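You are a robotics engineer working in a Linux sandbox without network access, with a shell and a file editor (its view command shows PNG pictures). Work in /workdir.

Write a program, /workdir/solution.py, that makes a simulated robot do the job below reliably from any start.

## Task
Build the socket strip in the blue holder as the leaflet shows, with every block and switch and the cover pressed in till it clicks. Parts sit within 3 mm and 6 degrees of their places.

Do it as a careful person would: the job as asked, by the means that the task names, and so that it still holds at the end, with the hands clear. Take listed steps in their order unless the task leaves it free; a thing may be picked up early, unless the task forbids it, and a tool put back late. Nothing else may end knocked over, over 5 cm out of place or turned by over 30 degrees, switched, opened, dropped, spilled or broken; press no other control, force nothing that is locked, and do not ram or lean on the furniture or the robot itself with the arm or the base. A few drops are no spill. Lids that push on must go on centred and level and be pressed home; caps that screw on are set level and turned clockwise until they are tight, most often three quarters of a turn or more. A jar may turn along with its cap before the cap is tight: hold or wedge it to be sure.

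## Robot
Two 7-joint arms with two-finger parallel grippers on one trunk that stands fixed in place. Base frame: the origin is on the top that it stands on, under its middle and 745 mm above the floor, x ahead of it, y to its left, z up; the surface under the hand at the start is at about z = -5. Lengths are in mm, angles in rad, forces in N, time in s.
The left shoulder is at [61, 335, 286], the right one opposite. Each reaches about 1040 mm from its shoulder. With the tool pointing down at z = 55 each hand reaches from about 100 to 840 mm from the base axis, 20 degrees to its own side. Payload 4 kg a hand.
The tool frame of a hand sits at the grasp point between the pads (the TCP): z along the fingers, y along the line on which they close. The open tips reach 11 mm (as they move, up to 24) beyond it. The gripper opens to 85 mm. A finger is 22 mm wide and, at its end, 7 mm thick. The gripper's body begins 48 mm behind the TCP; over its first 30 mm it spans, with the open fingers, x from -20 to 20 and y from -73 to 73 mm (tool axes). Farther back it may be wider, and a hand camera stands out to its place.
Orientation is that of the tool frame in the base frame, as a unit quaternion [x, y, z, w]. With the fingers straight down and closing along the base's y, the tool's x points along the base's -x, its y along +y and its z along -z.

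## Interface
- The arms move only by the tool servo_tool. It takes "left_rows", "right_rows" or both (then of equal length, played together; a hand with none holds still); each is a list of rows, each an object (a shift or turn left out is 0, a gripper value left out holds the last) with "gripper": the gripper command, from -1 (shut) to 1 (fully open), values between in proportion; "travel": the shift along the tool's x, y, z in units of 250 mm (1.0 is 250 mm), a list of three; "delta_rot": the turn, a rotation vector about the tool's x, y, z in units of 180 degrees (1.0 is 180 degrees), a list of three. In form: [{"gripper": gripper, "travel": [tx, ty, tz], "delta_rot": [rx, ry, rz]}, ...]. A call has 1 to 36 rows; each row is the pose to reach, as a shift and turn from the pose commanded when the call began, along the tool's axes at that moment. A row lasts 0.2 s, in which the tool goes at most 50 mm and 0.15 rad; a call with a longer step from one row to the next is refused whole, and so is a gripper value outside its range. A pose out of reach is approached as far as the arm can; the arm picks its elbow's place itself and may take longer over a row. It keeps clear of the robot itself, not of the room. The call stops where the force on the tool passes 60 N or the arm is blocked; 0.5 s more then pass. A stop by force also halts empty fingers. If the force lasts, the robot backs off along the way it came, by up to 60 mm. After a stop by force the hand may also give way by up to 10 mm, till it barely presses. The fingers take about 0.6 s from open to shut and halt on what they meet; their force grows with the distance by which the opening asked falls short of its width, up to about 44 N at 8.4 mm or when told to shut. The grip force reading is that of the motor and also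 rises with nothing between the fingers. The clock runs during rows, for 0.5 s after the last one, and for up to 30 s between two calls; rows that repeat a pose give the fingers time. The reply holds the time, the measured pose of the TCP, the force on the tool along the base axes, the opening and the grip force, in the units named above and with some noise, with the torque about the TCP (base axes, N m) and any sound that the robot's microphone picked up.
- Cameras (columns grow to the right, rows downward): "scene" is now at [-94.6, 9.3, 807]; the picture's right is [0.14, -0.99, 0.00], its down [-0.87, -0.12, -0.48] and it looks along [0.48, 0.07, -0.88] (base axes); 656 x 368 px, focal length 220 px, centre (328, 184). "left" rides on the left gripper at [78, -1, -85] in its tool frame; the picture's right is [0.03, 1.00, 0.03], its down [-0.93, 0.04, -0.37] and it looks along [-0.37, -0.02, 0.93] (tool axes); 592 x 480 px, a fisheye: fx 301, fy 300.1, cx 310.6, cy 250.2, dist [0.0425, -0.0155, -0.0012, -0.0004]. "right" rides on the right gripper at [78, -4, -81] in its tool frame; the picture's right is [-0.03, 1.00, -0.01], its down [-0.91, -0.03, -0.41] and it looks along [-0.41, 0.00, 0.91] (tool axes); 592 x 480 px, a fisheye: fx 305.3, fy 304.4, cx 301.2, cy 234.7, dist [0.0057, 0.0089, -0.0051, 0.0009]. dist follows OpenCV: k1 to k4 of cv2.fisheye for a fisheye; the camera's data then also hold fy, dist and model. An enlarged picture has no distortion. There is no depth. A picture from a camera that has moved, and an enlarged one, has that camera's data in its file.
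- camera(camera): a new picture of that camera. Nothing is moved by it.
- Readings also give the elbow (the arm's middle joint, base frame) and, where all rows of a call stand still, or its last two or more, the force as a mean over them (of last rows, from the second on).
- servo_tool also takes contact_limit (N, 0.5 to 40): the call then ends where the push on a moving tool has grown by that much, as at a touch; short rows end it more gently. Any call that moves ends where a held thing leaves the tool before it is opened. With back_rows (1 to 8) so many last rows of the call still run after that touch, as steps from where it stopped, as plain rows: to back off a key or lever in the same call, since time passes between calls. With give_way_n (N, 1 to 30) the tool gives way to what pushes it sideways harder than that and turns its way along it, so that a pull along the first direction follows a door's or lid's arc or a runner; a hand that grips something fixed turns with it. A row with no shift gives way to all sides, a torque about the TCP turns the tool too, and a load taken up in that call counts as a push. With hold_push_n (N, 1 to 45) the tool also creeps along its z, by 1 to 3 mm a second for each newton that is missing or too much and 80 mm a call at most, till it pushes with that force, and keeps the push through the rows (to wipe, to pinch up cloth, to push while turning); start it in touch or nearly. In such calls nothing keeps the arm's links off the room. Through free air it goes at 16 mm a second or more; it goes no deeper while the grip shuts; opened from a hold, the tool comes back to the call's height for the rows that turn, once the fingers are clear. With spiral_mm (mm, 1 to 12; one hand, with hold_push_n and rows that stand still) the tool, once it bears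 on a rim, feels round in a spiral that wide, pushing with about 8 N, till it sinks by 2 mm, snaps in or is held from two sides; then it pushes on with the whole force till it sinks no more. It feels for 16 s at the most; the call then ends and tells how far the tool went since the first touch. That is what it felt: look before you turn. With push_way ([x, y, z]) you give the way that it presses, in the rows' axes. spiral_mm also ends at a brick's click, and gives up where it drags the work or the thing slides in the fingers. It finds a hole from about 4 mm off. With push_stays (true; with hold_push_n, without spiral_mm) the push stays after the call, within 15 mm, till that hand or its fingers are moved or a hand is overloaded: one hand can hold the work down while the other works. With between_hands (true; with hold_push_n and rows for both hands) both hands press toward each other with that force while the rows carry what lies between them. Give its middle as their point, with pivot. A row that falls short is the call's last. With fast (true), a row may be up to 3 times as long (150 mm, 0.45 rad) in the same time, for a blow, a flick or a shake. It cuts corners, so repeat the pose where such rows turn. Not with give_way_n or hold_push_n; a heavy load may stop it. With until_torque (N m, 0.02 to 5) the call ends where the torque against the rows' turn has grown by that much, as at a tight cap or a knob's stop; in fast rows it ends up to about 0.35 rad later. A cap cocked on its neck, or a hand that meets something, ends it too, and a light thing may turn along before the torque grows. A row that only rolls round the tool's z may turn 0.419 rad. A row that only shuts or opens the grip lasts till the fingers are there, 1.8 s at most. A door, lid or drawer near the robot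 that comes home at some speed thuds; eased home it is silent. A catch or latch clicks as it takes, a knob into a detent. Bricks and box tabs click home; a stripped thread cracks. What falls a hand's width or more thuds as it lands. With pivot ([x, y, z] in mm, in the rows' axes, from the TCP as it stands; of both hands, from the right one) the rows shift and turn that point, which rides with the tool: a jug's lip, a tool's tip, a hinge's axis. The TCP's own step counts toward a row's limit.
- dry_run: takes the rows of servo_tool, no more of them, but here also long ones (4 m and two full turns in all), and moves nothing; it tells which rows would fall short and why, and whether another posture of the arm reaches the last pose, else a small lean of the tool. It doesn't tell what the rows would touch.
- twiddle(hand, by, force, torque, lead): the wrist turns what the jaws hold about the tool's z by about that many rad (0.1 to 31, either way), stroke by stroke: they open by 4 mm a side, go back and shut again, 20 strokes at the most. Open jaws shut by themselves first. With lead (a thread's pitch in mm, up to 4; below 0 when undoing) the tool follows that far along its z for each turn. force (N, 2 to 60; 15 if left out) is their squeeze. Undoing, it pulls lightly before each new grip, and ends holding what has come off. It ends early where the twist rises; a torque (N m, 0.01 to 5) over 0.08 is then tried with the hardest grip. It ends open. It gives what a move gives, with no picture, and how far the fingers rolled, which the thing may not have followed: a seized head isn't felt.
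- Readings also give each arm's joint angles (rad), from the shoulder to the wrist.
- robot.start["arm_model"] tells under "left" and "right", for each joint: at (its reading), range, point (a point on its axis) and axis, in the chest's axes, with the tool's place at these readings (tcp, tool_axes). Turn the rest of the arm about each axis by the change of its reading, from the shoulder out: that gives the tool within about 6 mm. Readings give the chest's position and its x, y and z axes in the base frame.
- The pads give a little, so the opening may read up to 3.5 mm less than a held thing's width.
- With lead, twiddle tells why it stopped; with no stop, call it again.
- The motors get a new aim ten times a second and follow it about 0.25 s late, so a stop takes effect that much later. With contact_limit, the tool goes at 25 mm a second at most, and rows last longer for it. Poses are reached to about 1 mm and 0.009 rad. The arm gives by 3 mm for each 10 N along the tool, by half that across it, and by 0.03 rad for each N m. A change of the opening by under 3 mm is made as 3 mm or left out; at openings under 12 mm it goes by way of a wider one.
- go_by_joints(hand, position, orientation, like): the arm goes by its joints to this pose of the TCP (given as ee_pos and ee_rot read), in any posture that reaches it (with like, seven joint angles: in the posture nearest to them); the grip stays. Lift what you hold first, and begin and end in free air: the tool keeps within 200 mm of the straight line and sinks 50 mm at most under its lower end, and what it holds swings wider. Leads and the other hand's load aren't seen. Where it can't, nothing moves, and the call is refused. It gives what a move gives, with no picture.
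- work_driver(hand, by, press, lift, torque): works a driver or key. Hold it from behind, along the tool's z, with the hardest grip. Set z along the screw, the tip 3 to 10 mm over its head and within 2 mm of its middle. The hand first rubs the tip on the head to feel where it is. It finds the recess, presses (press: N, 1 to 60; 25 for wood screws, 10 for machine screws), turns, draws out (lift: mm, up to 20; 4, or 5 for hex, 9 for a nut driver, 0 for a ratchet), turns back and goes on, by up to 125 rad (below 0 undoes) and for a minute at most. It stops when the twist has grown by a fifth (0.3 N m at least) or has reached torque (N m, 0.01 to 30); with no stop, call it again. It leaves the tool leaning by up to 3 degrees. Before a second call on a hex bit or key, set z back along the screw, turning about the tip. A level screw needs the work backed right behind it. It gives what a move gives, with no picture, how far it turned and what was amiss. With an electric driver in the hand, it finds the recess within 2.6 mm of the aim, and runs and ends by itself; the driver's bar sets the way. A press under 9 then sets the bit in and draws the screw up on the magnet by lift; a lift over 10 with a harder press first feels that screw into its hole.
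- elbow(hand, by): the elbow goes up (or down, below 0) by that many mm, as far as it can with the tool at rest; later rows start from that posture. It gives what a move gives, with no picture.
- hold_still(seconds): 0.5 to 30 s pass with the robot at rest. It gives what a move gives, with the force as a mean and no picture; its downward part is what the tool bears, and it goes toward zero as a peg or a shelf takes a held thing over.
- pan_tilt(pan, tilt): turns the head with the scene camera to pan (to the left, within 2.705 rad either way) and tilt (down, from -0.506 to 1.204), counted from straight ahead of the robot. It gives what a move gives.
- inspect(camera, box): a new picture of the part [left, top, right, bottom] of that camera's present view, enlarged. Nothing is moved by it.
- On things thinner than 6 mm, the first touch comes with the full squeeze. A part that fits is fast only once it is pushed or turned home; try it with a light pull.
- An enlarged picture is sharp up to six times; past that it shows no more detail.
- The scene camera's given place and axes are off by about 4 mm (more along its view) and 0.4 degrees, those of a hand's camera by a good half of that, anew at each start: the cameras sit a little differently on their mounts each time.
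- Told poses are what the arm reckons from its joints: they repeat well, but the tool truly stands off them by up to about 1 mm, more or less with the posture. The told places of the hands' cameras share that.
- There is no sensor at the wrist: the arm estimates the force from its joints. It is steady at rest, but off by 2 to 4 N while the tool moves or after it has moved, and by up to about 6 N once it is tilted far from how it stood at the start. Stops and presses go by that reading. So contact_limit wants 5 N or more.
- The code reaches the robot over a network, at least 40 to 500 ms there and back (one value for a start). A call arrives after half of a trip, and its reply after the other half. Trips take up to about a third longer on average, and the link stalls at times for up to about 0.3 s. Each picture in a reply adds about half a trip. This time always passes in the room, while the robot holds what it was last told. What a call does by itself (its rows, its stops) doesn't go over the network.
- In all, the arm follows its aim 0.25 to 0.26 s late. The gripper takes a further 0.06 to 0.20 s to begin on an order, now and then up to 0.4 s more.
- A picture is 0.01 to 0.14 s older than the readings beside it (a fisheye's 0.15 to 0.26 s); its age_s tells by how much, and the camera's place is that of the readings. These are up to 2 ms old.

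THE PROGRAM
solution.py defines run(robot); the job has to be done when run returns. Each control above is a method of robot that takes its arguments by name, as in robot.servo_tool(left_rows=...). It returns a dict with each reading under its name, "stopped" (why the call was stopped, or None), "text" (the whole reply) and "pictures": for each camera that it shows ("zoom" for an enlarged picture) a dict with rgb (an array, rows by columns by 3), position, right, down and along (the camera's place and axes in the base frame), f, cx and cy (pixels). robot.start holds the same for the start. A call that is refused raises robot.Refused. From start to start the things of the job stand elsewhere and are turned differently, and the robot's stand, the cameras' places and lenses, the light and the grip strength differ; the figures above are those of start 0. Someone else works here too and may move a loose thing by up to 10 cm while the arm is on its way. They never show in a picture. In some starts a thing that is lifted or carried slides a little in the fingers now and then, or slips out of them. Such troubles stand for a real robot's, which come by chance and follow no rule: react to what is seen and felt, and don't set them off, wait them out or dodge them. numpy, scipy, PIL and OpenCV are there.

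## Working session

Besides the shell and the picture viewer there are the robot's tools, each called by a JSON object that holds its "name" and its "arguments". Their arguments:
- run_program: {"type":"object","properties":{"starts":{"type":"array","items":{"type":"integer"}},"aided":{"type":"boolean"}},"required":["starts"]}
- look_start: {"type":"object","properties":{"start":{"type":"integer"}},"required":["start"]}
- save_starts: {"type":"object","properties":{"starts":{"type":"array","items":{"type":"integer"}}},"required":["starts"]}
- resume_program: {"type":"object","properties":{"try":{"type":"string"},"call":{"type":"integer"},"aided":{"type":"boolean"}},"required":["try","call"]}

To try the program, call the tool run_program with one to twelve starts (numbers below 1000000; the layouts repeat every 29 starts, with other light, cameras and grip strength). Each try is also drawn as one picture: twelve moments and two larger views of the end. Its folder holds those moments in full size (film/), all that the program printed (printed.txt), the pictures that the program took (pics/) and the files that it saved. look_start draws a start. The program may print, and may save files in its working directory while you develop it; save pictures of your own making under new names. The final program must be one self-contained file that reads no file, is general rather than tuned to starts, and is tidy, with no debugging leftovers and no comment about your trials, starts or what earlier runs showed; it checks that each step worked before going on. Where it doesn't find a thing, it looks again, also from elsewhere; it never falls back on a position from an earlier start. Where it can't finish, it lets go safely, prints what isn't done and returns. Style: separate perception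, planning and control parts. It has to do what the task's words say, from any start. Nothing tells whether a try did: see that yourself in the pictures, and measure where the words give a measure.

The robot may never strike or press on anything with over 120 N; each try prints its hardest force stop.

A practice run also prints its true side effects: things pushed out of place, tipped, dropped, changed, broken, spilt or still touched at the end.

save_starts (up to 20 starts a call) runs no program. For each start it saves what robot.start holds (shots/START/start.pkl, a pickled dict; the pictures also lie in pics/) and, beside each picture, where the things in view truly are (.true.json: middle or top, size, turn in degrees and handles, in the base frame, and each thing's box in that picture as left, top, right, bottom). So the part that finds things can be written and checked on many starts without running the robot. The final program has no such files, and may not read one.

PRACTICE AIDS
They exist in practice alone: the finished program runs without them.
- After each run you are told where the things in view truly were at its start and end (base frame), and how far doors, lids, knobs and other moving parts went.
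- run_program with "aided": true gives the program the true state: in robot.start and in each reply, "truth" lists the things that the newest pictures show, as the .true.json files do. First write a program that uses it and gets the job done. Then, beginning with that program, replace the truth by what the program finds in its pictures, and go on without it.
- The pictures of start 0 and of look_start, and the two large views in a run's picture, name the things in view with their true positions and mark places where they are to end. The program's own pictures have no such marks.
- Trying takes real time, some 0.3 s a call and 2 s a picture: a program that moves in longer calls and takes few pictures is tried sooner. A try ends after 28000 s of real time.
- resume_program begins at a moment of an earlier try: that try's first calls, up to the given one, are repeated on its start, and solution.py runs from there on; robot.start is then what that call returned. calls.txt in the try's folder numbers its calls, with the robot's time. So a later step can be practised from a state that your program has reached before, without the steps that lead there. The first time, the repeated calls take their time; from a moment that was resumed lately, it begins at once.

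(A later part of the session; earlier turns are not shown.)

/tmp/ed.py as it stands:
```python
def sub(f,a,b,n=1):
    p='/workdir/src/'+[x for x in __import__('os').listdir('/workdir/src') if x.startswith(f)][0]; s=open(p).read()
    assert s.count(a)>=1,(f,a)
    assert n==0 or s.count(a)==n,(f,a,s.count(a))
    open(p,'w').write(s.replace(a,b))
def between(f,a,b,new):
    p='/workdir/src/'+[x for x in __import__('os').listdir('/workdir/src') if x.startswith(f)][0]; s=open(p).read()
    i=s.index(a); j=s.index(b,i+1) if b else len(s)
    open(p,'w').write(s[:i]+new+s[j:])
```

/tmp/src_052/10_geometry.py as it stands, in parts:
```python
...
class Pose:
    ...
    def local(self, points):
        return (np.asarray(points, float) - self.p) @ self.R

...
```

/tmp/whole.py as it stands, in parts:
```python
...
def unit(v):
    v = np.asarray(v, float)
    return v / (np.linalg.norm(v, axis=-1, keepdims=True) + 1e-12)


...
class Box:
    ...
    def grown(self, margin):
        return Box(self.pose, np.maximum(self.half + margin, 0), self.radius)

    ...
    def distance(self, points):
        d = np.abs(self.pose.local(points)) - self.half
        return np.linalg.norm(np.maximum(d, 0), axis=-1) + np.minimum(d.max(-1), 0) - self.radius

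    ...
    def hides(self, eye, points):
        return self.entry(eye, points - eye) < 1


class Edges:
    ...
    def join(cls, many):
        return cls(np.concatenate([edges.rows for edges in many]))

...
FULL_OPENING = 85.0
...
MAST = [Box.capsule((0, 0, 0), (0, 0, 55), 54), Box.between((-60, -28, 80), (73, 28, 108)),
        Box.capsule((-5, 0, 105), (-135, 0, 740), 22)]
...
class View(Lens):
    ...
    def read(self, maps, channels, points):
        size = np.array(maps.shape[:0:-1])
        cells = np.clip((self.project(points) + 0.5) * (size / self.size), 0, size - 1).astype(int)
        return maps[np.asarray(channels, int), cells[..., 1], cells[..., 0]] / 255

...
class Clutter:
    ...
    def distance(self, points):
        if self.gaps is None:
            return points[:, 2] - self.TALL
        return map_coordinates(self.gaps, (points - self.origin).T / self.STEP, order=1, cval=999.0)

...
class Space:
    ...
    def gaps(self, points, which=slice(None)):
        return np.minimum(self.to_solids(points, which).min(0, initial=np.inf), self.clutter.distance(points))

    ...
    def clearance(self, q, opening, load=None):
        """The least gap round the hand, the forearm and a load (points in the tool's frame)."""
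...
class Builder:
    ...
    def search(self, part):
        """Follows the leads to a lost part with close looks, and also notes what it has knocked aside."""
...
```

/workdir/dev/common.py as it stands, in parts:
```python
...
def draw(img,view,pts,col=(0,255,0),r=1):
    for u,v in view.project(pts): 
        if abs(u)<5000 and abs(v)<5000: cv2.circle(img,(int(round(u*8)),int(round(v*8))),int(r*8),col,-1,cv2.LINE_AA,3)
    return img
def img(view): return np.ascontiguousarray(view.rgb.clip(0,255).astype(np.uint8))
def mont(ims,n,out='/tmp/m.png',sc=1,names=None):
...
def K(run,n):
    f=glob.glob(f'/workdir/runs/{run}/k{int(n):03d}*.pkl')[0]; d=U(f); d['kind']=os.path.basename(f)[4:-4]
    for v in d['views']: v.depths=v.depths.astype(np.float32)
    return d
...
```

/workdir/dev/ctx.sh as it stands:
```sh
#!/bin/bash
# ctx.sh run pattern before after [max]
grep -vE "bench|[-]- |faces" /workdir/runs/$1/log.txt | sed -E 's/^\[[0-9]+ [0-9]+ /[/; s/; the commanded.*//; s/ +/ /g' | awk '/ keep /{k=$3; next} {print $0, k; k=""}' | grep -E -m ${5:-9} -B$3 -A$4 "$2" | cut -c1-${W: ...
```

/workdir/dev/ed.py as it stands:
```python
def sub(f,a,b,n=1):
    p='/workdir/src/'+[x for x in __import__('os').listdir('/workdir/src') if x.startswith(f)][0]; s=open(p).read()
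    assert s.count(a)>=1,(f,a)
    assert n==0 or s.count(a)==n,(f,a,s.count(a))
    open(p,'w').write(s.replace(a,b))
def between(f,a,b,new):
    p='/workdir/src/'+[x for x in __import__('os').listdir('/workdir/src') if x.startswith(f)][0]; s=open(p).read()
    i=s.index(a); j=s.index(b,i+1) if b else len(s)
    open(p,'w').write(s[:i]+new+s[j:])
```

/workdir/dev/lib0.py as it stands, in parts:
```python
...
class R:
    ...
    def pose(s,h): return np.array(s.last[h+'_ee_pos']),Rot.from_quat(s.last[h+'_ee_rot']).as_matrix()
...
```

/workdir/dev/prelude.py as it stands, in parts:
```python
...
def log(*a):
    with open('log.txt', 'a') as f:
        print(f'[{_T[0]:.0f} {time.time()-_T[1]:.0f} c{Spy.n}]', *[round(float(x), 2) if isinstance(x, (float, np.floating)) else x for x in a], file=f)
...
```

```bash
cd /workdir && cat dev/inserts.py | head -30; grep -E "\] -- |snap|proud|groped|insert |SETBACK" runs/054_start130/log.txt | sed -E 's/^\[[0-9]+ [0-9]+ /[/; s/EVENT servo_tool//; s/; the comm.*//' | awk '/\] -- /{p=$3" "$4; next} {print p, $0}' | cut -c1-120; cat /tmp/stray3.txt | wc -l
```

```text
import re,glob,sys,numpy as np,collections
R=collections.defaultdict(list)
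for f in sorted(sum([glob.glob(f'/workdir/runs/{b}_*/log.txt') for b in sys.argv[1:]],[])):
    part=None
    for l in open(f):
        m=re.search(r'\] route (\D+) [\d.]+ \d+ \[\((.*?)\), \((.*?)\)',l)
        if m: part=m[1].split()[-1]; g=m[3].replace("'",'').split(', ')
        m=re.search(r'insert (\S+) (\S+) \[(.*)\]',l)
        if m:
            d=[float(x) for x in m[3].split()]; rim,h=float(m[1]),float(m[2])
            R[part].append((round(d[2]-h,1),round(rim-d[2],1),round(np.hypot(*d[:2]),1),g[0]+g[1],f.split('/')[-2][-2:]))
for p,r in R.items():
    r.sort(reverse=True); print(p,len(r),'median short',r[len(r)//2][0],'min depth',min(x[1] for x in r),'|',' '.join(f'{a}/{b}/{c}{d}@{e}' for a,b,c,d,e in r[:7]))
rail  [c91] insert 11.4 1.4 [ 0.54 -0.53  5.26]
rail  [c92] groped [-1.36 -5.83  4.56] False
rail  [c109] SETBACK the rail does not go in
rail  [c179] insert 11.4 1.4 [0.51 0.1  1.85]
rail  [c194] proud -1.16
rail  [c231] insert 11.4 1.4 [-0.19  0.29  1.27]
rail  [c248] proud -0.91
mains  [c317] insert 11.4 4.4 [ 0.31 -0.07  8.23]
mains  [c335]  None snap
mains  [c337] proud 0.57
fuse  [c408] insert 11.4 4.4 [0.41 0.56 7.66]
fuse  [c409] groped [-0.09  2.36  4.16] False
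fuse  [c427]  None snap
fuse  [c429] proud -0.43
breaker  [c483] insert 11.4 4.4 [-0.44 -0.32  7.78]
breaker  [c502]  None snap
breaker  [c504] proud -0.3
lamp  [c574] insert 11.4 4.4 [ 0.3  -0.18  8.07]
lamp  [c575] groped [-1.4  -1.48 -0.83] False
lamp  [c597] proud -0.89
outlet  [c618] insert 11.4 4.4 [ 0.57 -0.05  7.44]
outlet  [c637]  None snap
outlet  [c639] proud 0.47
outlet  [c660] insert 11.4 4.4 [-0.25  0.    7.14]
outlet  [c676]  None snap
outlet  [c678] proud 1.07
outlet  [c696] insert 11.4 4.4 [0.07 0.27 7.73]
outlet  [c715]  None snap
outlet  [c717] proud -0.24
outlet  [c738] insert 11.4 4.4 [-0.1  -0.09  6.84]
outlet  [c754]  None snap
outlet  [c756] proud 0.02
red switch [c836] insert 11.4 4.4 [ 0.35 -0.31  7.91]
red switch [c854]  None snap
red switch [c856] proud -0.8
yellow switch [c900] insert 11.4 4.4 [-0.29  0.1   6.49]
yellow switch [c915]  None snap
yellow switch [c917] proud -0.63
green switch [c988] insert 11.4 6.0 [-0.26  0.01  7.72]
green switch [c1002]  None snap
green switch [c1004] proud -0.45
blue switch [c1076] insert 11.4 9.0 [ 0.13 -0.73 12.11]
blue switch [c1077] groped [-2.67 -1.83 10.41] False
blue switch [c1090]  None snap
blue switch [c1092] proud 0.21
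charger  [c1144] insert 11.4 4.4 [0.65 0.04 7.7 ]
charger  [c1159]  None snap
charger  [c1161] proud -0.38
cover  [c1192] insert 11.4 3.4 [-0.25  0.22  4.47]
cover  [c1208]  None snap
cover  [c1210] proud -0.41
97
```

```bash
cd /workdir && sleep 240; tail -1 /tmp/stray3.txt; grep "|" /tmp/stray3.txt | awk -F'|' '{split($4,a,/[(,]/); if (a[2]>=0.69) print a[2], $0}' | sort -k1,1nr | cut -d' ' -f2- | sed 's/_start/_/; s/\.0,/,/g; s/\.0\]/]/' | head -90
```

```text
039_start14/k041 | mains | fuse | (0.67, 0.17, [0.06], 0.14, 0.67, [506.0, -657.0, 20.0])
029_66/k048 | lamp | lamp | (0.94, 0.8, [0.82], 0.53, 0.94, [237, 348, 18])
027_6/k048 | cover | red switch | (0.93, 0.42, [0.05, 0.6], 0.59, 0.93, [264, 407, 13])
029_66/k042 | lamp | lamp | (0.93, 0.71, [0.7], 0.57, 0.93, [237, 349, 18])
029_66/k051 | lamp | lamp | (0.93, 0.72, [0.72], 0.54, 0.93, [237, 348, 17])
027_5/k045 | yellow switch | yellow switch | (0.92, 0.73, [0.74, 0.73], 0.59, 0.92, [263, 172, 17])
027_6/k046 | yellow switch | yellow switch | (0.92, 0.62, [0.95, 0.33], 0.6, 0.92, [267, 405, 12])
029_66/k045 | lamp | lamp | (0.92, 0.68, [0.67], 0.52, 0.92, [236, 348, 17])
029_66/k054 | lamp | lamp | (0.92, 0.73, [0.75], 0.56, 0.92, [238, 348, 17])
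029_66/k039 | lamp | lamp | (0.91, 0.77, [0.82], 0.53, 0.91, [237, 348, 18])
029_66/k057 | lamp | lamp | (0.91, 0.74, [0.78], 0.53, 0.91, [236, 347, 17])
027_5/k041 | blue switch | blue switch | (0.9, 0.66, [0.95, 0.37], 0.59, 0.9, [451, 104, 32])
027_6/k044 | outlet | fuse | (0.9, 0.89, [0.98], 0.54, 0.9, [326, 200, 4])
027_5/k051 | mains | breaker | (0.88, 0.75, [0.95, 0.75], 0.59, 0.88, [336, 15, 13])
027_5/k051 | mains | mains | (0.88, 0.74, [0.8], 0.16, 0.88, [337, -67, 8])
027_6/k036 | lamp | lamp | (0.87, 0.65, [0.69], 0.47, 0.87, [179, 377, 17])
027_5/k047 | breaker | breaker | (0.86, 0.72, [0.95, 0.72], 0.54, 0.86, [335, 14, 13])
027_6/k042 | fuse | fuse | (0.86, 0.83, [0.95], 0.46, 0.86, [326, 199, 3])
027_6/k038 | blue switch | blue switch | (0.85, 0.8, [0.94, 0.9], 0.55, 0.85, [108, 284, 1])
027_5/k049 | outlet | breaker | (0.84, 0.81, [0.95, 0.92], 0.55, 0.84, [335, 14, 13])
027_6/k044 | outlet | outlet | (0.77, 0.71, [0.9], 0.42, 0.77, [269, 125, 8])
027_5/k049 | outlet | outlet | (0.75, 0.56, [0.63, 0.9], 0.08, 0.75, [355, -104, 10])
029_60/k066 | yellow switch | breaker | (0.75, 0.65, [0.84], 0.14, 0.75, [269, 273, 34])
027_5/k053 | cover | breaker | (0.73, 0.57, [0.07, 0.97], 0.33, 0.73, [263, 73, 8])
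027_6/k040 | outlet | outlet | (0.72, 0.69, [0.93], 0.48, 0.72, [288, 116, 10])
027_4/k006 | rail | breaker | (0.71, 0.68, [0.94], 0.45, 0.71, [251, 171, 12])
027_5/k041 | blue switch | breaker | (0.71, 0.39, [0.12, 0.5], 0.44, 0.71, [450, 106, 31])
027_5/k043 | green switch | green switch | (0.7, 0.22, [0.05, 0.3], -0.04, 0.7, [261, 75, 24])
027_5/k043 | green switch | red switch | (0.7, 0.22, [0.05, 0.3], -0.04, 0.7, [261, 75, 24])
029_60/k066 | yellow switch | yellow switch | (0.7, 0.48, [0.58, 0.6], 0.48, 0.7, [284, 329, 44])
029_60/k072 | yellow switch | yellow switch | (0.7, 0.23, [0.06, 0.32], 0.06, 0.7, [263, 402, 14])
027_5/k053 | cover | mains | (0.69, 0.48, [0.61], 0, 0.69, [262, 178, 9])
```

```bash
cd /workdir && W=170 dev/ctx.sh 054_start132 "no room" 5 0 2; W=170 dev/ctx.sh 054_start132 "no room" 0 9 2 | tail -9; echo; W=150 dev/ctx.sh 054_start180 "does not go home" 48 12 1 | grep -vE "push (12|16|20|28|33|39) "
```

```text
[c940] route blue switch 58.04 2 [('l', 10, 15, 8, 182, -110), ('l', 10, 15, 8, 219, 160)] 
[c945] confirm blue switch 1 0.91 [-0.56 0.57 -0. ] 0.32 True at [ 181.44 -109.43 8.22] k088confirm
[c952] grip 15.18 15.2 
[c956] hold [(0.83, [-0.4, 0.3, -0.3], 0.3), (0.86, [1.6, -0.1, -3.6], -0.2)] k089hold
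[c958] base 1 0.49 [ 1.12 -0.47 -0. ] -95.97 at [230.83 260.94 9.54] k090base
[c964] SETBACK no room to put the blue switch in 
[c994] route blue switch 58.37 2 [('l', 10, 15, 8, 181, -110), ('l', 10, 15, 8, 220, 159)] k091survey
[c998] confirm blue switch 1 0.88 [0.06 1.2 0. ] 1.49 True at [ 180.78 -108.98 8.22] k092confirm
[c1002] grip 15.18 15.2 
[c1006] hold [(0.8, [-0.2, -0.2, -0.2], 0.4), (0.83, [1.6, -0.3, -3.8], -0.9)] k093hold
[c1008] base 1 0.42 [-0.92 0.16 0. ] -96.13 at [229.91 261.1 9.54] k094base
[c1013] SETBACK no room to put the blue switch in 
[c1043] route blue switch 60.91 2 [('l', 10, 24, 11, 181, -110), ('l', 10, 24, 11, 219, 160)] k095survey
[c1047] confirm blue switch 1 0.84 [-0.94 -0.28 0. ] 2.43 True at [ 180.17 -110.62 8.22] k096confirm
[c1054] grip 24.28 24.1 
[c1058] hold [(0.87, [0.4, 0.1, -0.2], 0.4), (0.84, [1.8, 0.0, -2.7], -0.7)] k097hold
[c1060] base 1 0.37 [0.3 1.05 0. ] -95.85 at [230.21 262.15 9.54] k098base
[c1063] insert 11.95 4.95 [0.02 0.29 7.7 ] 
[c1066] press left 7.0 [-10.9 0. 21.4] 
[c1070] base 1 0.47 [ 0.08 -0.2 -0. ] -95.92 at [230.29 261.94 9.54] k099base
[c1076] push 8 [221.2 167.8 70.3] [1.2, 0.4, 6.6] False [-0.66 0.62] 

[c443] confirm outlet 1 0.79 [-0.03 -1.43 0. ] 0.06 True at [ 134.33 -204.53 9.04] k040confirm
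[c449] grip 32.08 32.0 
[c453] hold [(0.88, [0.6, -0.0, -0.2], 0.1), (0.79, [0.7, -0.0, -0.3], 0.1)] k041hold
[c461] route outlet 67.86 2 [('r', 10, 38, 3, 416, -146), ('r', 10, 38, 3, 175, 353)] 
[c470] confirm outlet 1 0.82 [ 0.37 0.97 -0. ] 0.15 True at [ 416.37 -145.03 9.04] k042confirm
[c477] grip 38.09 38.1 
[c481] hold [(0.77, [-0.4, 0.0, -0.7], -2.9), (0.82, [-0.8, 0.0, -0.4], 0.4)] k043hold
[c483] base 1 0.38 [-0.35 0.64 -0. ] -84.89 at [180.03 298.71 10.35] k044base
[c489] insert 11.84 4.84 [-0.48 0.95 9.96] 
[c492] press left 27.0 [-0. -9.74 22.15] 
[c498] base 1 0.38 [ 0.3 -1.45 0. ] -84.93 at [180.33 297.26 10.35] k045base
[c501] push 8 [176.8 351.9 69.1] [0.1, 1.3, 2.1] False [-0.22 0.02] 
[c505] push 24 [176.7 352. 65.6] [2.2, 3.3, 25.3] False [-0.12 -0.08] 
[c509] push 45 [176.7 352. 65.3] [3.3, 3.7, 44.4] False [-0.13 -0.07] 
[c510] push 52 [176.6 352. 65.3] [3.8, 3.2, 50.7] False [ 0.03 -0.11] 
[c512] proud 4.8 
[c512] press left 27.0 [-0. -9.74 22.15] 
[c516] base 1 0.32 [-0.2 -0.27 -0. ] -84.92 at [180.13 296.98 10.35] k046base
[c519] push 8 [176.2 351.4 69.3] [0.5, 0.7, 2.7] False [0.27 0.19] 
[c523] push 24 [176.8 351.6 65.4] [4.4, -0.8, 22.9] False [-0.43 0.04] 
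[c527] push 45 [176.7 351.8 65.2] [6.9, 0.4, 45.3] False [-0.37 -0.21] 
[c528] push 52 [176.7 351.8 65.2] [6.9, -0.1, 50.8] False [-0.37 -0.21] 
[c530] proud 4.7 
[c530] press left 27.0 [-0. -9.74 22.15] 
[c534] base 1 0.36 [0.33 0.65 0. ] -84.57 at [180.46 297.64 10.35] k047base
[c537] push 8 [176.2 352.4 68.6] [-0.4, 1.3, 1.8] False [ 0.22 -0.11] 
[c541] push 24 [176.7 352.3 65.4] [1.8, 2.4, 24.7] False [-0.32 -0.06] 
[c545] push 45 [176.7 352.2 65.2] [4.2, 3.2, 47.2] False [-0.32 -0.01] 
[c546] push 52 [176.7 352.1 65.2] [4.3, 2.9, 51.2] False [-0.32 0.09] 
[c548] proud 4.7 
[c548] SETBACK the outlet does not go home 
[c593] strays 3486 [0.98, 0.98, 0.98, 0.98, 0.81, 0.81, 0.75, 0.74] k049drop
[c593] stray outlet 4 [175.7 351.75 21.11] [-0. -0.36 0.93] True 
[c593] route outlet 118.75 55 [('l', 41, 38, 3, 176, 352), ('l', 20, 38, 3, 362, -20), ('r', 10, 38, 3, 362, -20), ('r', 10, 38, 3, 175, 352)] 
[c597] confirm outlet 1 0.87 [-0.91 -0.13 0. ] 0.23 False at [174.79 351.63 21.11] k050confirm
[c603] grip 38.09 38.1 
[c608] hold [(0.88, [0.5, 0.0, -1.1], 0.0), (0.81, [0.6, 0.0, -1.3], -0.0)] k051hold
[c616] route outlet 63.89 2 [('r', 10, 38, 3, 362, -20), ('r', 10, 38, 3, 175, 352)] 
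[c624] confirm outlet 1 0.85 [ 0.81 1.23 -0. ] 0.24 True at [362.81 -18.77 9.04] k052confirm
[c631] grip 38.09 38.1 
[c635] hold [(0.9, [-0.8, 0.0, -0.1], 0.3), (0.82, [-0.8, 0.0, -0.0], 0.3)] k053hold
[c637] base 1 0.38 [-0.18 0.24 -0. ] -84.74 at [180.28 297.88 10.35] k054base
[c643] insert 11.84 4.84 [ 0.12 -0.12 8.57] 
```

```bash
cd /workdir && cat > /tmp/h.py <<'E'
import re,glob,numpy as np
rows=[];n=0
for f in sorted(glob.glob('/workdir/runs/049_*/log.txt')+glob.glob('/workdir/runs/05[124]_*/log.txt')):
    L=open(f).read().splitlines()
    for i,l in enumerate(L):
        m=re.search(r'\] route (\D+) [\d.]+ \d+ \[\((.*?)\), \((.*?)\)',l)
        if m: part=m[1].split()[-1]; g=m[2].replace("'",'').split(', ')[:3]+m[3].split(', ')[1:2]
        if '] hold ' in l:
            n+=1; a,b=eval(l.split('hold ')[1])
            if b[0]>a[0] and np.linalg.norm(b[1])>2:
                nx=[x.split('] ',1)[1][:42] for x in L[i+1:i+7] if re.search('insert|SETBACK|groped',x)]
                rows.append((b[1][2],f[14:-8].replace('_start','_'),part,'/'.join(g),round(a[0]-.1,2),b,' '.join(' '.join(nx[:2]).split())))
print(n,len(rows))
for r in sorted(rows): print(*r[1:])
E
python /tmp/h.py
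```

```text
1156 104
052_180 fuse l/27/28/63 0.5 (0.64, [4.0, 0.0, -6.5], -0.5) 
052_180 fuse l/27/28/27 0.51 (0.68, [2.9, 0.1, -4.2], 0.5) SETBACK the base is not where it was
052_180 fuse l/27/28/27 0.51 (0.7, [0.5, -0.2, -4.1], -0.4) SETBACK the base is not where it was
051_112 switch l/27/23/63 0.28 (0.87, [0.3, -0.0, -4.0], 0.6) 
052_180 fuse l/27/28/27 0.5 (0.71, [0.9, -0.1, -3.9], -0.3) SETBACK the base is not where it was
054_132 switch l/10/15/10 0.7 (0.83, [1.6, -0.3, -3.8], -0.9) SETBACK no room to put the blue switch in
051_116 switch r/10/23/10 0.35 (0.81, [0.4, 0.0, -3.6], -0.4) insert 11.07 7.5 [-0.21 0.27 9.77]
054_132 switch l/10/15/10 0.73 (0.86, [1.6, -0.1, -3.6], -0.2) SETBACK no room to put the blue switch in
054_132 switch l/40/24/50 0.53 (0.86, [1.4, -0.1, -3.5], 0.4) 
051_112 switch l/10/23/10 0.68 (0.85, [1.3, -0.1, -3.3], -0.3) insert 11.22 6.5 [-0.03 0.43 8.14]
054_132 switch l/40/24/50 0.52 (0.86, [0.9, -0.0, -3.3], 0.3) 
049_105 breaker r/40/18/50 0.69 (0.85, [1.8, 0.2, -3.2], 1.4) 
051_118 lamp r/40/12/50 0.51 (0.86, [1.0, 0.0, -3.2], 0.3) 
054_135 switch r/0/15/0 0.62 (0.78, [0.9, 0.2, -3.2], -0.9) insert 12.12 9.0 [ 0.46 0.22 11.15]
054_125 switch l/27/25/63 0.69 (0.87, [1.7, 0.1, -3.1], 0.5) 
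054_130 switch l/0/14/0 0.71 (0.84, [1.3, 0.1, -3.1], -0.9) insert 11.4 9.0 [ 0.13 -0.73 12.11] groped [-2.67 -1.83 10.41] False
051_119 switch l/10/15/10 0.68 (0.82, [0.7, -0.1, -3.0], -0.4) insert 12.16 9.5 [ 0.6 -0.26 10.54]
051_123 lamp l/27/11/63 0.65 (0.81, [1.6, -0.0, -3.0], 0.5) 
054_132 lamp l/40/12/50 0.47 (0.83, [-0.1, -0.0, -2.9], 0.2) 
054_128 switch l/40/23/50 0.73 (0.86, [1.0, -0.0, -2.8], 0.3) 
051_121 switch r/40/25/50 0.6 (0.86, [1.4, -0.1, -2.7], 0.4) 
052_144 lamp l/33/11/57 0.7 (0.85, [1.3, -0.1, -2.7], 0.8) 
052_175 switch r/40/25/50 0.41 (0.87, [0.4, -0.0, -2.7], -0.3) 
054_132 switch r/40/24/50 0.68 (0.81, [1.0, 0.2, -2.7], 0.3) 
049_110 breaker r/40/18/50 0.54 (0.77, [2.0, -0.0, -2.6], 0.7) 
051_120 switch l/40/24/50 0.44 (0.83, [0.2, 0.0, -2.6], 0.6) 
051_123 switch r/40/23/50 0.42 (0.84, [0.6, 0.0, -2.6], 0.1) 
052_117 lamp l/40/12/50 0.63 (0.82, [1.9, 0.0, -2.6], -0.2) 
054_151 switch r/0/15/0 0.58 (0.7, [0.8, 0.6, -2.6], -0.9) insert 11.85 8.5 [ 0.67 -0.26 9.77]
049_110 lamp r/27/12/63 0.58 (0.78, [1.8, -0.1, -2.5], 0.6) 
049_111 breaker l/40/18/50 0.57 (0.81, [1.1, -0.0, -2.5], 0.4) 
052_180 mains l/29/22/50 0.49 (0.61, [3.5, -0.3, -2.5], -0.2) 
054_128 switch l/10/15/10 0.51 (0.66, [1.3, 0.5, -2.5], -1.3) insert 11.51 8.5 [ 0.69 -0.29 9.9 ]
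051_113 breaker r/40/17/50 0.63 (0.82, [1.1, -0.0, -2.4], 0.3) 
051_119 switch l/40/25/50 0.51 (0.86, [0.6, 0.0, -2.4], 0.5) 
054_125 lamp r/33/12/57 0.46 (0.77, [0.1, -0.1, -2.4], 0.3) 
054_130 switch l/40/23/50 0.74 (0.86, [1.1, -0.0, -2.4], 0.2) 
054_180 switch l/27/24/63 0.45 (0.83, [-0.2, 0.1, -2.4], 0.2) 
049_107 switch l/40/22/50 0.76 (0.87, [1.1, -0.0, -2.3], 0.2) 
051_116 switch r/40/23/50 0.32 (0.79, [-0.8, 0.1, -2.3], -0.1) 
052_122 switch r/10/15/10 0.64 (0.84, [0.0, -0.1, -2.3], -1.6) insert 11.87 8.5 [ 0.13 0.2 11.25] groped [-1.47 1.3 8.75] False
054_132 switch l/40/24/50 0.61 (0.84, [1.0, -0.0, -2.3], 0.3) 
054_180 switch l/20/24/20 0.73 (0.87, [0.1, 0.0, -2.3], -0.5) insert 11.84 4.84 [ 0.01 -0.8 7.93]
049_111 lamp r/40/12/50 0.49 (0.79, [0.5, -0.0, -2.2], -0.1) 
051_113 switch l/27/23/63 0.7 (0.84, [2.1, 0.0, -2.2], 0.7) 
051_114 switch l/10/15/10 0.75 (0.86, [0.7, 0.1, -2.2], -1.3) insert 12.12 8.5 [ 1.21 -0.36 10.48]
052_151 switch r/10/15/10 0.69 (0.83, [1.3, 0.2, -2.2], -0.6) insert 11.85 9.0 [ 0.06 0.54 10.1 ]
052_180 breaker l/27/18/27 0.38 (0.58, [-0.3, -0.1, -2.2], 1.8) insert 11.89 4.89 [ 0.25 0.57 11.49] groped [0.45 3.77 7.69] False
054_130 fuse l/40/27/50 0.51 (0.87, [0.4, -0.1, -2.2], 0.2) 
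051_123 breaker r/40/17/50 0.41 (0.65, [0.7, -0.0, -2.1], 0.2) 
051_123 switch l/40/14/50 0.6 (0.82, [0.9, -0.1, -2.1], 0.1) 
051_123 switch r/40/23/50 0.69 (0.84, [0.7, 0.0, -2.1], 0.3) 
049_102 switch l/40/23/50 0.71 (0.84, [1.0, 0.0, -2.0], 0.5) 
051_112 switch l/10/23/10 0.75 (0.86, [1.4, -0.1, -2.0], 0.7) 
054_130 lamp l/0/12/0 0.61 (0.72, [0.3, -0.1, -2.0], 0.2) 
054_132 charger r/40/24/50 0.35 (0.85, [-0.4, 0.0, -2.0], -0.1) 
054_135 charger l/0/25/0 0.43 (0.87, [0.5, -0.0, -2.0], -0.1) insert 12.12 5.12 [-0.19 -0.49 7.03]
054_135 switch l/40/25/50 0.72 (0.86, [0.8, 0.0, -1.9], 0.2) 
051_118 charger r/0/25/0 0.75 (0.87, [1.3, 0.0, -1.8], 0.1) insert 12.14 5.14 [-0.06 -0.3 7.65]
052_124 switch r/0/14/0 0.71 (0.84, [1.0, -0.2, -1.8], -0.9) insert 11.16 8.0 [-0.06 0.49 9.58]
054_132 breaker l/40/18/50 0.71 (0.83, [1.6, -0.1, -1.8], -0.2) 
051_117 switch l/40/25/50 0.69 (0.84, [1.5, -0.1, -1.7], 0.0) 
051_120 switch r/0/24/0 0.69 (0.82, [1.4, 0.1, -1.7], -0.1) insert 11.86 7.5 [-0.15 0.9 9.02]
052_175 switch l/40/25/50 0.72 (0.86, [1.1, -0.0, -1.7], 0.5) 
054_135 switch l/10/25/10 0.67 (0.83, [1.1, -0.0, -1.7], -0.8) insert 12.12 5.5 [-0.04 -0.45 6.82]
052_146 lamp l/40/12/50 0.74 (0.86, [1.7, -0.1, -1.5], 0.5) 
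051_115 rail r/20/2/20 0.66 (0.88, [-6.6, 0.1, -0.9], 0.2) insert 11.22 1.22 [ 0.11 0.28 -0.04]
049_108 switch r/40/23/50 0.4 (0.83, [2.4, -0.1, -0.6], 0.2) 
051_113 rail l/20/2/20 0.67 (0.8, [-4.0, 0.3, -0.3], 2.0) insert 11.22 1.22 [ 0.22 -0.04 6.31] groped [-0.78 5.96 1.21] False
054_127 mains r/10/30/10 0.42 (0.78, [2.1, -0.1, -0.1], 0.4) 
049_109 switch l/40/24/50 0.49 (0.72, [2.7, 0.2, 0.1], 5.0) 
052_151 cover l/40/58/40 0.29 (0.4, [7.9, -0.1, 0.1], -0.6) SETBACK the cover has slipped
051_115 rail l/27/2/10 0.53 (0.8, [-8.0, -0.3, 0.9], 2.2) insert 11.22 1.22 [-0.17 -0.49 9.47] groped [-1.97 -4.39 9.07] False
052_115 fuse l/40/27/50 0.31 (0.91, [2.2, -0.0, 0.9], 3.4) 
054_151 switch r/10/15/10 0.58 (0.84, [2.0, 0.1, 0.9], 0.8) insert 11.85 5.5 [0.64 0.84 9.94]
052_175 switch l/27/25/27 0.5 (0.85, [1.9, -0.2, 1.1], -0.5) insert 12.12 5.12 [ 0.26 -0.13 7.2 ]
052_122 switch l/40/24/50 0.44 (0.74, [2.2, 0.1, 1.2], 1.6) 
051_120 outlet r/20/32/20 0.42 (0.7, [2.3, 0.0, 1.6], -0.7) insert 11.86 4.86 [ 0.36 -0.18 9.63]
054_129 mains l/40/30/50 0.6 (0.75, [-2.1, -0.1, 1.6], -0.4) 
051_117 rail l/20/2/20 0.73 (0.86, [-0.9, -0.5, 1.8], -1.9) insert 12.11 2.11 [ 0.21 -0.07 2.05]
054_151 outlet r/20/32/20 0.36 (0.6, [2.4, 0.2, 1.8], 7.9) insert 11.85 4.85 [-0.8 -1.77 8.87]
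054_126 fuse l/0/26/0 0.45 (0.84, [0.9, 0.2, 2.0], -0.1) insert 11.02 4.02 [0.38 0.52 6.91] groped [ 1.58 -0.98 0.01] True
052_117 breaker l/10/18/10 0.61 (0.76, [0.6, 0.0, 2.1], -0.5) insert 12.1 5.1 [0.15 0.32 6.78]
049_105 switch l/40/25/50 0.38 (0.81, [-1.1, 0.1, 2.2], -1.5) 
051_113 outlet l/0/30/0 0.52 (0.79, [0.5, -0.0, 2.2], -0.0) insert 11.22 4.22 [ 0.38 -0.14 6.82]
052_151 cover l/27/58/27 0.54 (0.72, [-2.4, 0.1, 2.2], 0.1) SETBACK the base is not where it was
052_151 outlet r/10/38/10 0.37 (0.79, [1.4, -0.0, 2.2], -0.0) insert 11.85 4.85 [ 0.43 -0.16 8.03]
054_126 switch l/40/22/50 0.51 (0.83, [3.5, -0.0, 2.5], 4.4) 
051_116 outlet l/20/30/20 0.41 (0.76, [1.7, -0.1, 2.6], 0.5) insert 11.07 4.07 [0.7 0.18 7.2 ]
054_130 fuse r/0/27/0 0.5 (0.87, [-0.1, 0.0, 2.6], -0.0) insert 11.4 4.4 [0.41 0.56 7.66] groped [-0.09 2.36 4.16] False
051_119 rail l/20/2/20 0.68 (0.81, [-3.0, 0.0, 2.7], -0.7) insert 12.16 2.16 [-0.26 0.12 3.43] groped [-1.06 -4.18 -2.87] False
052_175 outlet r/10/39/10 0.37 (0.79, [1.0, -0.1, 2.7], 0.5) insert 12.12 5.12 [0.44 0.28 8.64]
052_117 rail l/20/2/20 0.78 (0.89, [-0.5, -0.5, 2.8], -1.7) insert 12.1 2.1 [0.13 0.07 2.13]
052_146 rail l/20/2/20 0.73 (0.9, [-1.3, -0.3, 3.3], -1.0) insert 12.11 2.11 [ 0.65 -0.27 3.24]
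054_127 mains r/40/30/50 0.37 (0.84, [0.4, 0.0, 3.4], -1.6) 
051_118 outlet l/10/33/10 0.39 (0.71, [-0.3, 0.1, 4.0], -1.0) insert 12.14 5.14 [ 0.3 -0.03 7.2 ]
051_122 mains l/20/30/20 0.3 (0.71, [0.8, -0.0, 4.0], 0.3) insert 11.87 4.87 [ 0.23 -0.06 7.37]
054_151 cover l/27/58/27 0.27 (0.67, [-1.7, 0.1, 4.2], 2.8) insert 11.85 3.85 [0.17 0.19 4.07]
052_122 rail r/20/2/20 0.75 (0.88, [0.5, 0.1, 4.6], 2.3) insert 11.87 1.87 [0.27 0.12 3.48] groped [-0.73 1.92 -3.12] False
052_180 mains l/20/22/20 0.27 (0.46, [-4.2, -0.5, 5.6], 7.3) insert 11.89 4.89 [0.35 0.09 7.64]
052_180 mains l/20/30/20 0.37 (0.56, [-4.5, -0.3, 5.7], 7.8) insert 11.89 4.89 [-0.14 0.75 7.69]
052_180 mains l/27/22/27 0.29 (0.46, [-6.6, -0.6, 7.2], -3.1) insert 11.89 4.89 [ 0.49 -0.1 6.11]
052_180 fuse l/27/28/27 0.46 (0.69, [-9.0, -0.6, 7.3], -4.3) SETBACK the base is not where it was
052_180 fuse l/27/28/27 0.5 (0.69, [-9.6, -0.4, 8.0], -5.0) SETBACK the base is not where it was
```

```bash
cd /workdir && W=170 dev/ctx.sh 054_start131 "not where it was" 4 3 2; echo;  W=170 dev/ctx.sh 054_start131 "out of reach" 10 3 1; sleep 500; tail -1 /tmp/stray3.txt
```

```text
[c784] EVENT servo_tool None snap 
[c784] push 20 [227.5 299.3 67.5] [0.0, 0.0, 13.5] True [-0.22 -0.49] 
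[c786] proud -0.58 
[c794] confirm yellow switch 1 0.0 [0. 0. 8.94] 90.0 False at [116.28 -6.32 15.65] k071confirm
[c794] SETBACK the yellow switch is not where it was 
[c832] confirm yellow switch 1 0.0 [0. 0. 8.94] 90.0 False at [115.76 -7.24 15.65] k073confirm
[c832] SETBACK the yellow switch is not where it was 
[c871] confirm yellow switch 1 0.91 [ 1.4 0.4 -0. ] 0.03 True at [117.02 -6.71 6.71] k075confirm
[c871] route yellow switch 177.71 95 [('l', 20, 23, 4, 117, -7), ('l', 20, 23, 4, 344, -74), ('l', 40, 23, 6, 344, -74), ('l', 50, 23, 6, 272, -146), ('l', 20, 23, 12, 27
[c876] confirm yellow switch 1 0.87 [-1.32 0. 0. ] 0.19 True at [115.7 -6.71 6.71] k076confirm

[c1024] push 24 [233.8 187.9 65.6] [1.5, -1.3, 23.3] True [-1.27 0.76] 
[c1026] proud -1.33 
[c1031] confirm blue switch 1 0.9 [-0.64 0.97 0. ] 0.18 True at [ 142.35 -326.24 6.71] k091confirm
[c1031] route blue switch 111.66 5 [('r', 40, 23, 7, 142, -326), ('r', 50, 23, 7, 362, -38), ('r', 0, 14, 8, 362, -38), ('r', 0, 14, 8, 235, 122)] 
[c1031] REFUSED go_by_joints it found no way there; nothing moved 
[c1031] refusal right [-0.79 0.35 0.01 2.13 0.12 1.26 -0.72] [-0.86 0.49 0. 2.45 0.25 0.89 0.08] [ 205.55 -418.84 178.73] [ 150.17 -344.04 113.03] 
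[c1032] REFUSED go_by_joints it found no way there; nothing moved 
[c1032] refusal right [-0.82 0.42 -0.01 2.29 0.19 1.08 -0.33] [-0.86 0.49 0. 2.45 0.25 0.89 0.08] [ 179.5 -383.3 139. ] [ 150.17 -344.04 113.03] 
[c1033] REFUSED go_by_joints it found no way there; nothing moved 
[c1033] refusal right [-0.83 0.45 -0.02 2.37 0.22 0.99 -0.15] [-0.86 0.49 0. 2.45 0.25 0.89 0.08] [ 164.7 -364.5 124.7] [ 150.17 -344.04 113.03] 
[c1034] SETBACK the right arm fell short: out of reach 
[c1065] route blue switch 173.01 106 [('r', 33, 35, 17, 143, -327), ('r', 33, 35, 17, 200, -236), ('r', 40, 23, 6, 200, -236), ('r', 50, 23, 6, 344, -38), ('r', 0, 14, 8,
[c1070] confirm blue switch 1 0.88 [-0.45 0.74 0. ] 0.59 True at [ 142.82 -326.55 6.71] k093confirm
[c1074] grip 34.55 34.9 
049_start105/k045 | breaker | breaker | (0.67, 0.58, [0.83], 0.09, 0.67, [278.0, 156.0, 13.0])
```

```bash
cd /workdir && cat > /tmp/t.py <<'E'
exec(open('/workdir/dev/common.py').read())
ims=[]
for n in (71,73):
    d=K('054_start131',n); v=d['views'][0]; e=d['extra']; im=img(v); m=cv2.resize(np.isfinite(v.depths).astype(np.uint8),v.size)>0
    print(v.camera.p,v.side,np.nanmin(v.depths),np.median(v.depths),v.camera.local(e[1].p))
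    ims.append(im.copy()); im[m]=im[m]*.5+[100,0,0]; ims.append(draw(im,v,e[1].p[None],r=4))
print([(b.pose.p,b.half,b.radius) for b in MAST])
mont(ims,4,sc=.5)
E
python /tmp/t.py; grep -n -B1 -A12 "def entry" src/10_geometry.py
```

```text
[ -73.14 -102.95  218.91] right 129.125 165.25 [ -7.05 -69.77 292.11]
[-75.57 -98.93 219.22] right 127.1875 164.125 [ -6.19 -70.68 291.79]
[(array([ 0. ,  0. , 27.5]), array([ 0. ,  0. , 27.5]), 54), (array([ 6.5,  0. , 94. ]), array([66.5, 28. , 14. ]), 0.0), (array([-70. ,   0. , 422.5]), array([  0.  ,   0.  , 324.09]), 22)]
124-
125:    def entry(self, eye, ways):
126-        """After what multiple of each way a ray from the eye enters the box; infinite where it misses."""
127-        start, half = self.pose.local(eye), self.half + self.radius
128-        ways = ways @ self.pose.R + 1e-9
129-        a, b = (-half - start) / ways, (half - start) / ways
130-        enter, leave = np.minimum(a, b).max(-1), np.maximum(a, b).min(-1)
131-        return np.where((enter < leave) & (leave > 0), enter, np.inf)
132-
133-    def hides(self, eye, points):
134-        return self.entry(eye, points - eye) < 1
135-
136-
137-class Edges:
```

View /tmp/m.png

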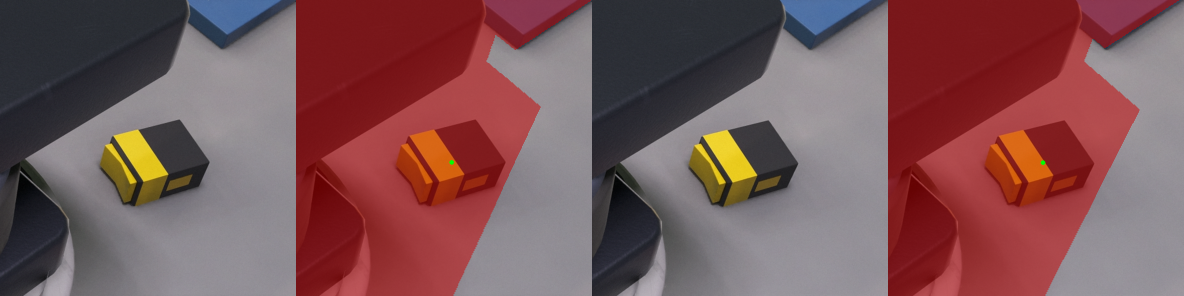

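```bash
cd /workdir && cat > /tmp/e.py <<'E'
exec(open('/workdir/dev/ed.py').read())
between('55','        for leeway, (_, side, q, sight)',None,'''        for choosy, (_, side, q, sight) in product((True, False), sorted(options, key=lambda option: option[0])):
            space, stand = self.space(side), self.arms[side].chain.stand(q)
            ray = point + np.linspace(50 * unit(sight), sight, 30)
            if choosy and (space.gaps(ray).min() < 15 or any(box.grown(10).hides(ray[-1], ray[0]) for box in (*MAST, *stand))):
                continue
            if min(box.distance(ray).min() for box in stand) > 15 and space.clearance(q, FULL_OPENING) > 20:
                return side, q
        return None


''')
E
python /tmp/e.py; sleep 560; tail -1 /tmp/stray3.txt
```

```text
052_start180/k111 | red switch | red switch | (0.81, 0.71, [0.93, 0.73], 0.47, 0.81, [178.0, 384.0, 21.0])
```

```bash
cd /workdir && for i in $(seq 56); do tail -1 /tmp/stray3.txt | grep -q done && break; sleep 10; done; tail -1 /tmp/stray3.txt; grep "|" /tmp/stray3.txt | grep -v "^02" | awk -F'|' '{split($4,a,/[(,]/); if (a[2]>=0.71) print a[2], $0}' | sort -k1,1nr | cut -d' ' -f2- | sed 's/_start/_/; s/\.0,/,/g; s/\.0\]/]/' | head -90
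```

```text
054_start180/k094 | green switch | breaker | (0.66, 0.41, [0.03, 0.85], 0.45, 0.66, [192.0, 194.0, 15.0])
042_2946/k028 | mains | mains | (0.93, 0.88, [0.93], 0, 0.93, [301, 548, 27])
052_180/k103 | red switch | red switch | (0.92, 0.84, [0.93, 0.82], 0.63, 0.92, [178, 385, 19])
042_2946/k025 | mains | mains | (0.91, 0.89, [0.97], 0.16, 0.91, [301, 548, 28])
052_151/k067 | yellow switch | yellow switch | (0.91, 0.82, [0.92, 0.81], 0.64, 0.91, [223, 290, 18])
052_151/k082 | green switch | green switch | (0.91, 0.58, [0.65, 0.47], 0.61, 0.91, [256, 399, 12])
054_180/k097 | green switch | green switch | (0.91, 0.46, [0.38], 0.52, 0.91, [185, 258, 22])
051_118/k087 | blue switch | blue switch | (0.9, 0.7, [0.77, 0.68], 0.6, 0.9, [324, 284, 12])
051_118/k087 | blue switch | red switch | (0.9, 0.48, [0.04, 0.7], 0.61, 0.9, [324, 284, 12])
052_151/k082 | green switch | red switch | (0.9, 0.38, [0.04, 0.47], 0.61, 0.9, [256, 399, 12])
049_105/k033 | breaker | breaker | (0.89, 0.72, [0.88, 0.74], 0.6, 0.89, [391, 133, 15])
049_105/k039 | breaker | breaker | (0.89, 0.87, [0.93, 0.97], 0.62, 0.89, [381, 132, 14])
049_105/k042 | breaker | breaker | (0.89, 0.65, [0.75, 0.63], 0.63, 0.89, [379, 136, 14])
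054_127/k020 | mains | mains | (0.89, 0.42, [0.34], 0.14, 0.89, [374, 230, 23])
049_105/k036 | breaker | breaker | (0.88, 0.77, [0.95, 0.79], 0.62, 0.88, [384, 132, 14])
054_127/k027 | mains | mains | (0.88, 0.46, [0.4], 0.53, 0.88, [373, 231, 23])
049_105/k045 | breaker | breaker | (0.87, 0.78, [0.97, 0.78], 0.63, 0.87, [377, 140, 14])
052_151/k067 | yellow switch | red switch | (0.87, 0.47, [0.04, 0.81], 0.64, 0.87, [223, 290, 17])
051_112/k029 | breaker | breaker | (0.86, 0.78, [0.88, 0.86], 0.56, 0.86, [8, -93, 3])
054_127/k022 | mains | mains | (0.86, 0.44, [0.39], 0.16, 0.86, [373, 231, 23])
054_127/k024 | mains | mains | (0.86, 0.4, [0.32], 0.56, 0.86, [373, 231, 23])
052_180/k107 | red switch | red switch | (0.84, 0.77, [0.96, 0.76], 0.54, 0.84, [179, 385, 18])
054_127/k021 | mains | mains | (0.84, 0.43, [0.39], 0.1, 0.84, [374, 231, 23])
054_180/k094 | green switch | green switch | (0.84, 0.32, [0.21, 0.36], 0.22, 0.84, [185, 254, 21])
049_104/k023 | fuse | fuse | (0.83, 0.75, [0.88], 0.45, 0.83, [425, 311, 28])
052_180/k101 | red switch | red switch | (0.83, 0.75, [0.94, 0.74], 0.5, 0.83, [178, 383, 17])
054_180/k049 | outlet | outlet | (0.82, 0.8, [0.97, 0.95], 0.57, 0.82, [176, 352, 21])
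052_180/k111 | red switch | red switch | (0.81, 0.71, [0.93, 0.73], 0.47, 0.81, [178, 384, 21])
052_180/k018 | mains | mains | (0.8, 0.76, [0.94], 0.33, 0.8, [166, 459, 18])
052_180/k105 | red switch | red switch | (0.8, 0.74, [0.87, 0.94], 0.49, 0.8, [179, 384, 16])
052_180/k028 | mains | mains | (0.79, 0.78, [0.98], 0.24, 0.79, [162, 462, 24])
039_14/k035 | mains | red switch | (0.78, 0.3, [0.1, 0.55], 0.33, 0.78, [485, -56, 39])
052_180/k109 | red switch | red switch | (0.78, 0.7, [0.9, 0.8], 0.46, 0.78, [179, 384, 16])
039_14/k054 | mains | red switch | (0.76, 0.5, [0.06, 0.71], 0.44, 0.76, [495, 223, 26])
042_2946/k050 | mains | mains | (0.76, 0.41, [0.42], 0.43, 0.76, [410, 413, 20])
039_14/k054 | mains | breaker | (0.75, 0.56, [0.5, 0.77], 0.51, 0.75, [495, 213, 25])
039_14/k035 | mains | breaker | (0.74, 0.7, [0.93], 0.45, 0.74, [484, -46, 37])
039_14/k054 | mains | breaker | (0.74, 0.58, [0.74], 0.46, 0.74, [496, 248, 40])
039_14/k054 | mains | red switch | (0.74, 0.38, [0.04, 0.62], 0.33, 0.74, [490, 206, 37])
042_2946/k028 | mains | breaker | (0.74, 0.53, [0.04, 0.96], 0.48, 0.74, [290, 468, 7])
054_180/k094 | green switch | mains | (0.74, 0.39, [0.42], 0.22, 0.74, [189, 257, 21])
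054_127/k063 | mains | fuse | (0.73, 0.24, [0.16], 0.41, 0.73, [577, 150, 29])
039_14/k035 | mains | red switch | (0.72, 0.26, [0.1, 0.48], 0.41, 0.72, [483, -41, 40])
042_2946/k020 | mains | fuse | (0.72, 0.19, [0.07], 0, 0.72, [232, 304, 23])
054_127/k039 | mains | fuse | (0.72, 0.23, [0.14], 0.47, 0.72, [573, 127, 32])
042_2946/k020 | mains | breaker | (0.71, 0.53, [0.07, 0.88], 0.41, 0.71, [264, 341, 11])
042_2946/k024 | mains | breaker | (0.71, 0.57, [0.07, 0.97], 0.11, 0.71, [257, 344, 14])
049_105/k036 | breaker | breaker | (0.71, 0.47, [0.05, 0.96], 0.33, 0.71, [294, 211, 16])
052_180/k028 | mains | red switch | (0.71, 0.59, [0.07, 0.98], 0.11, 0.71, [169, 462, 24])
```

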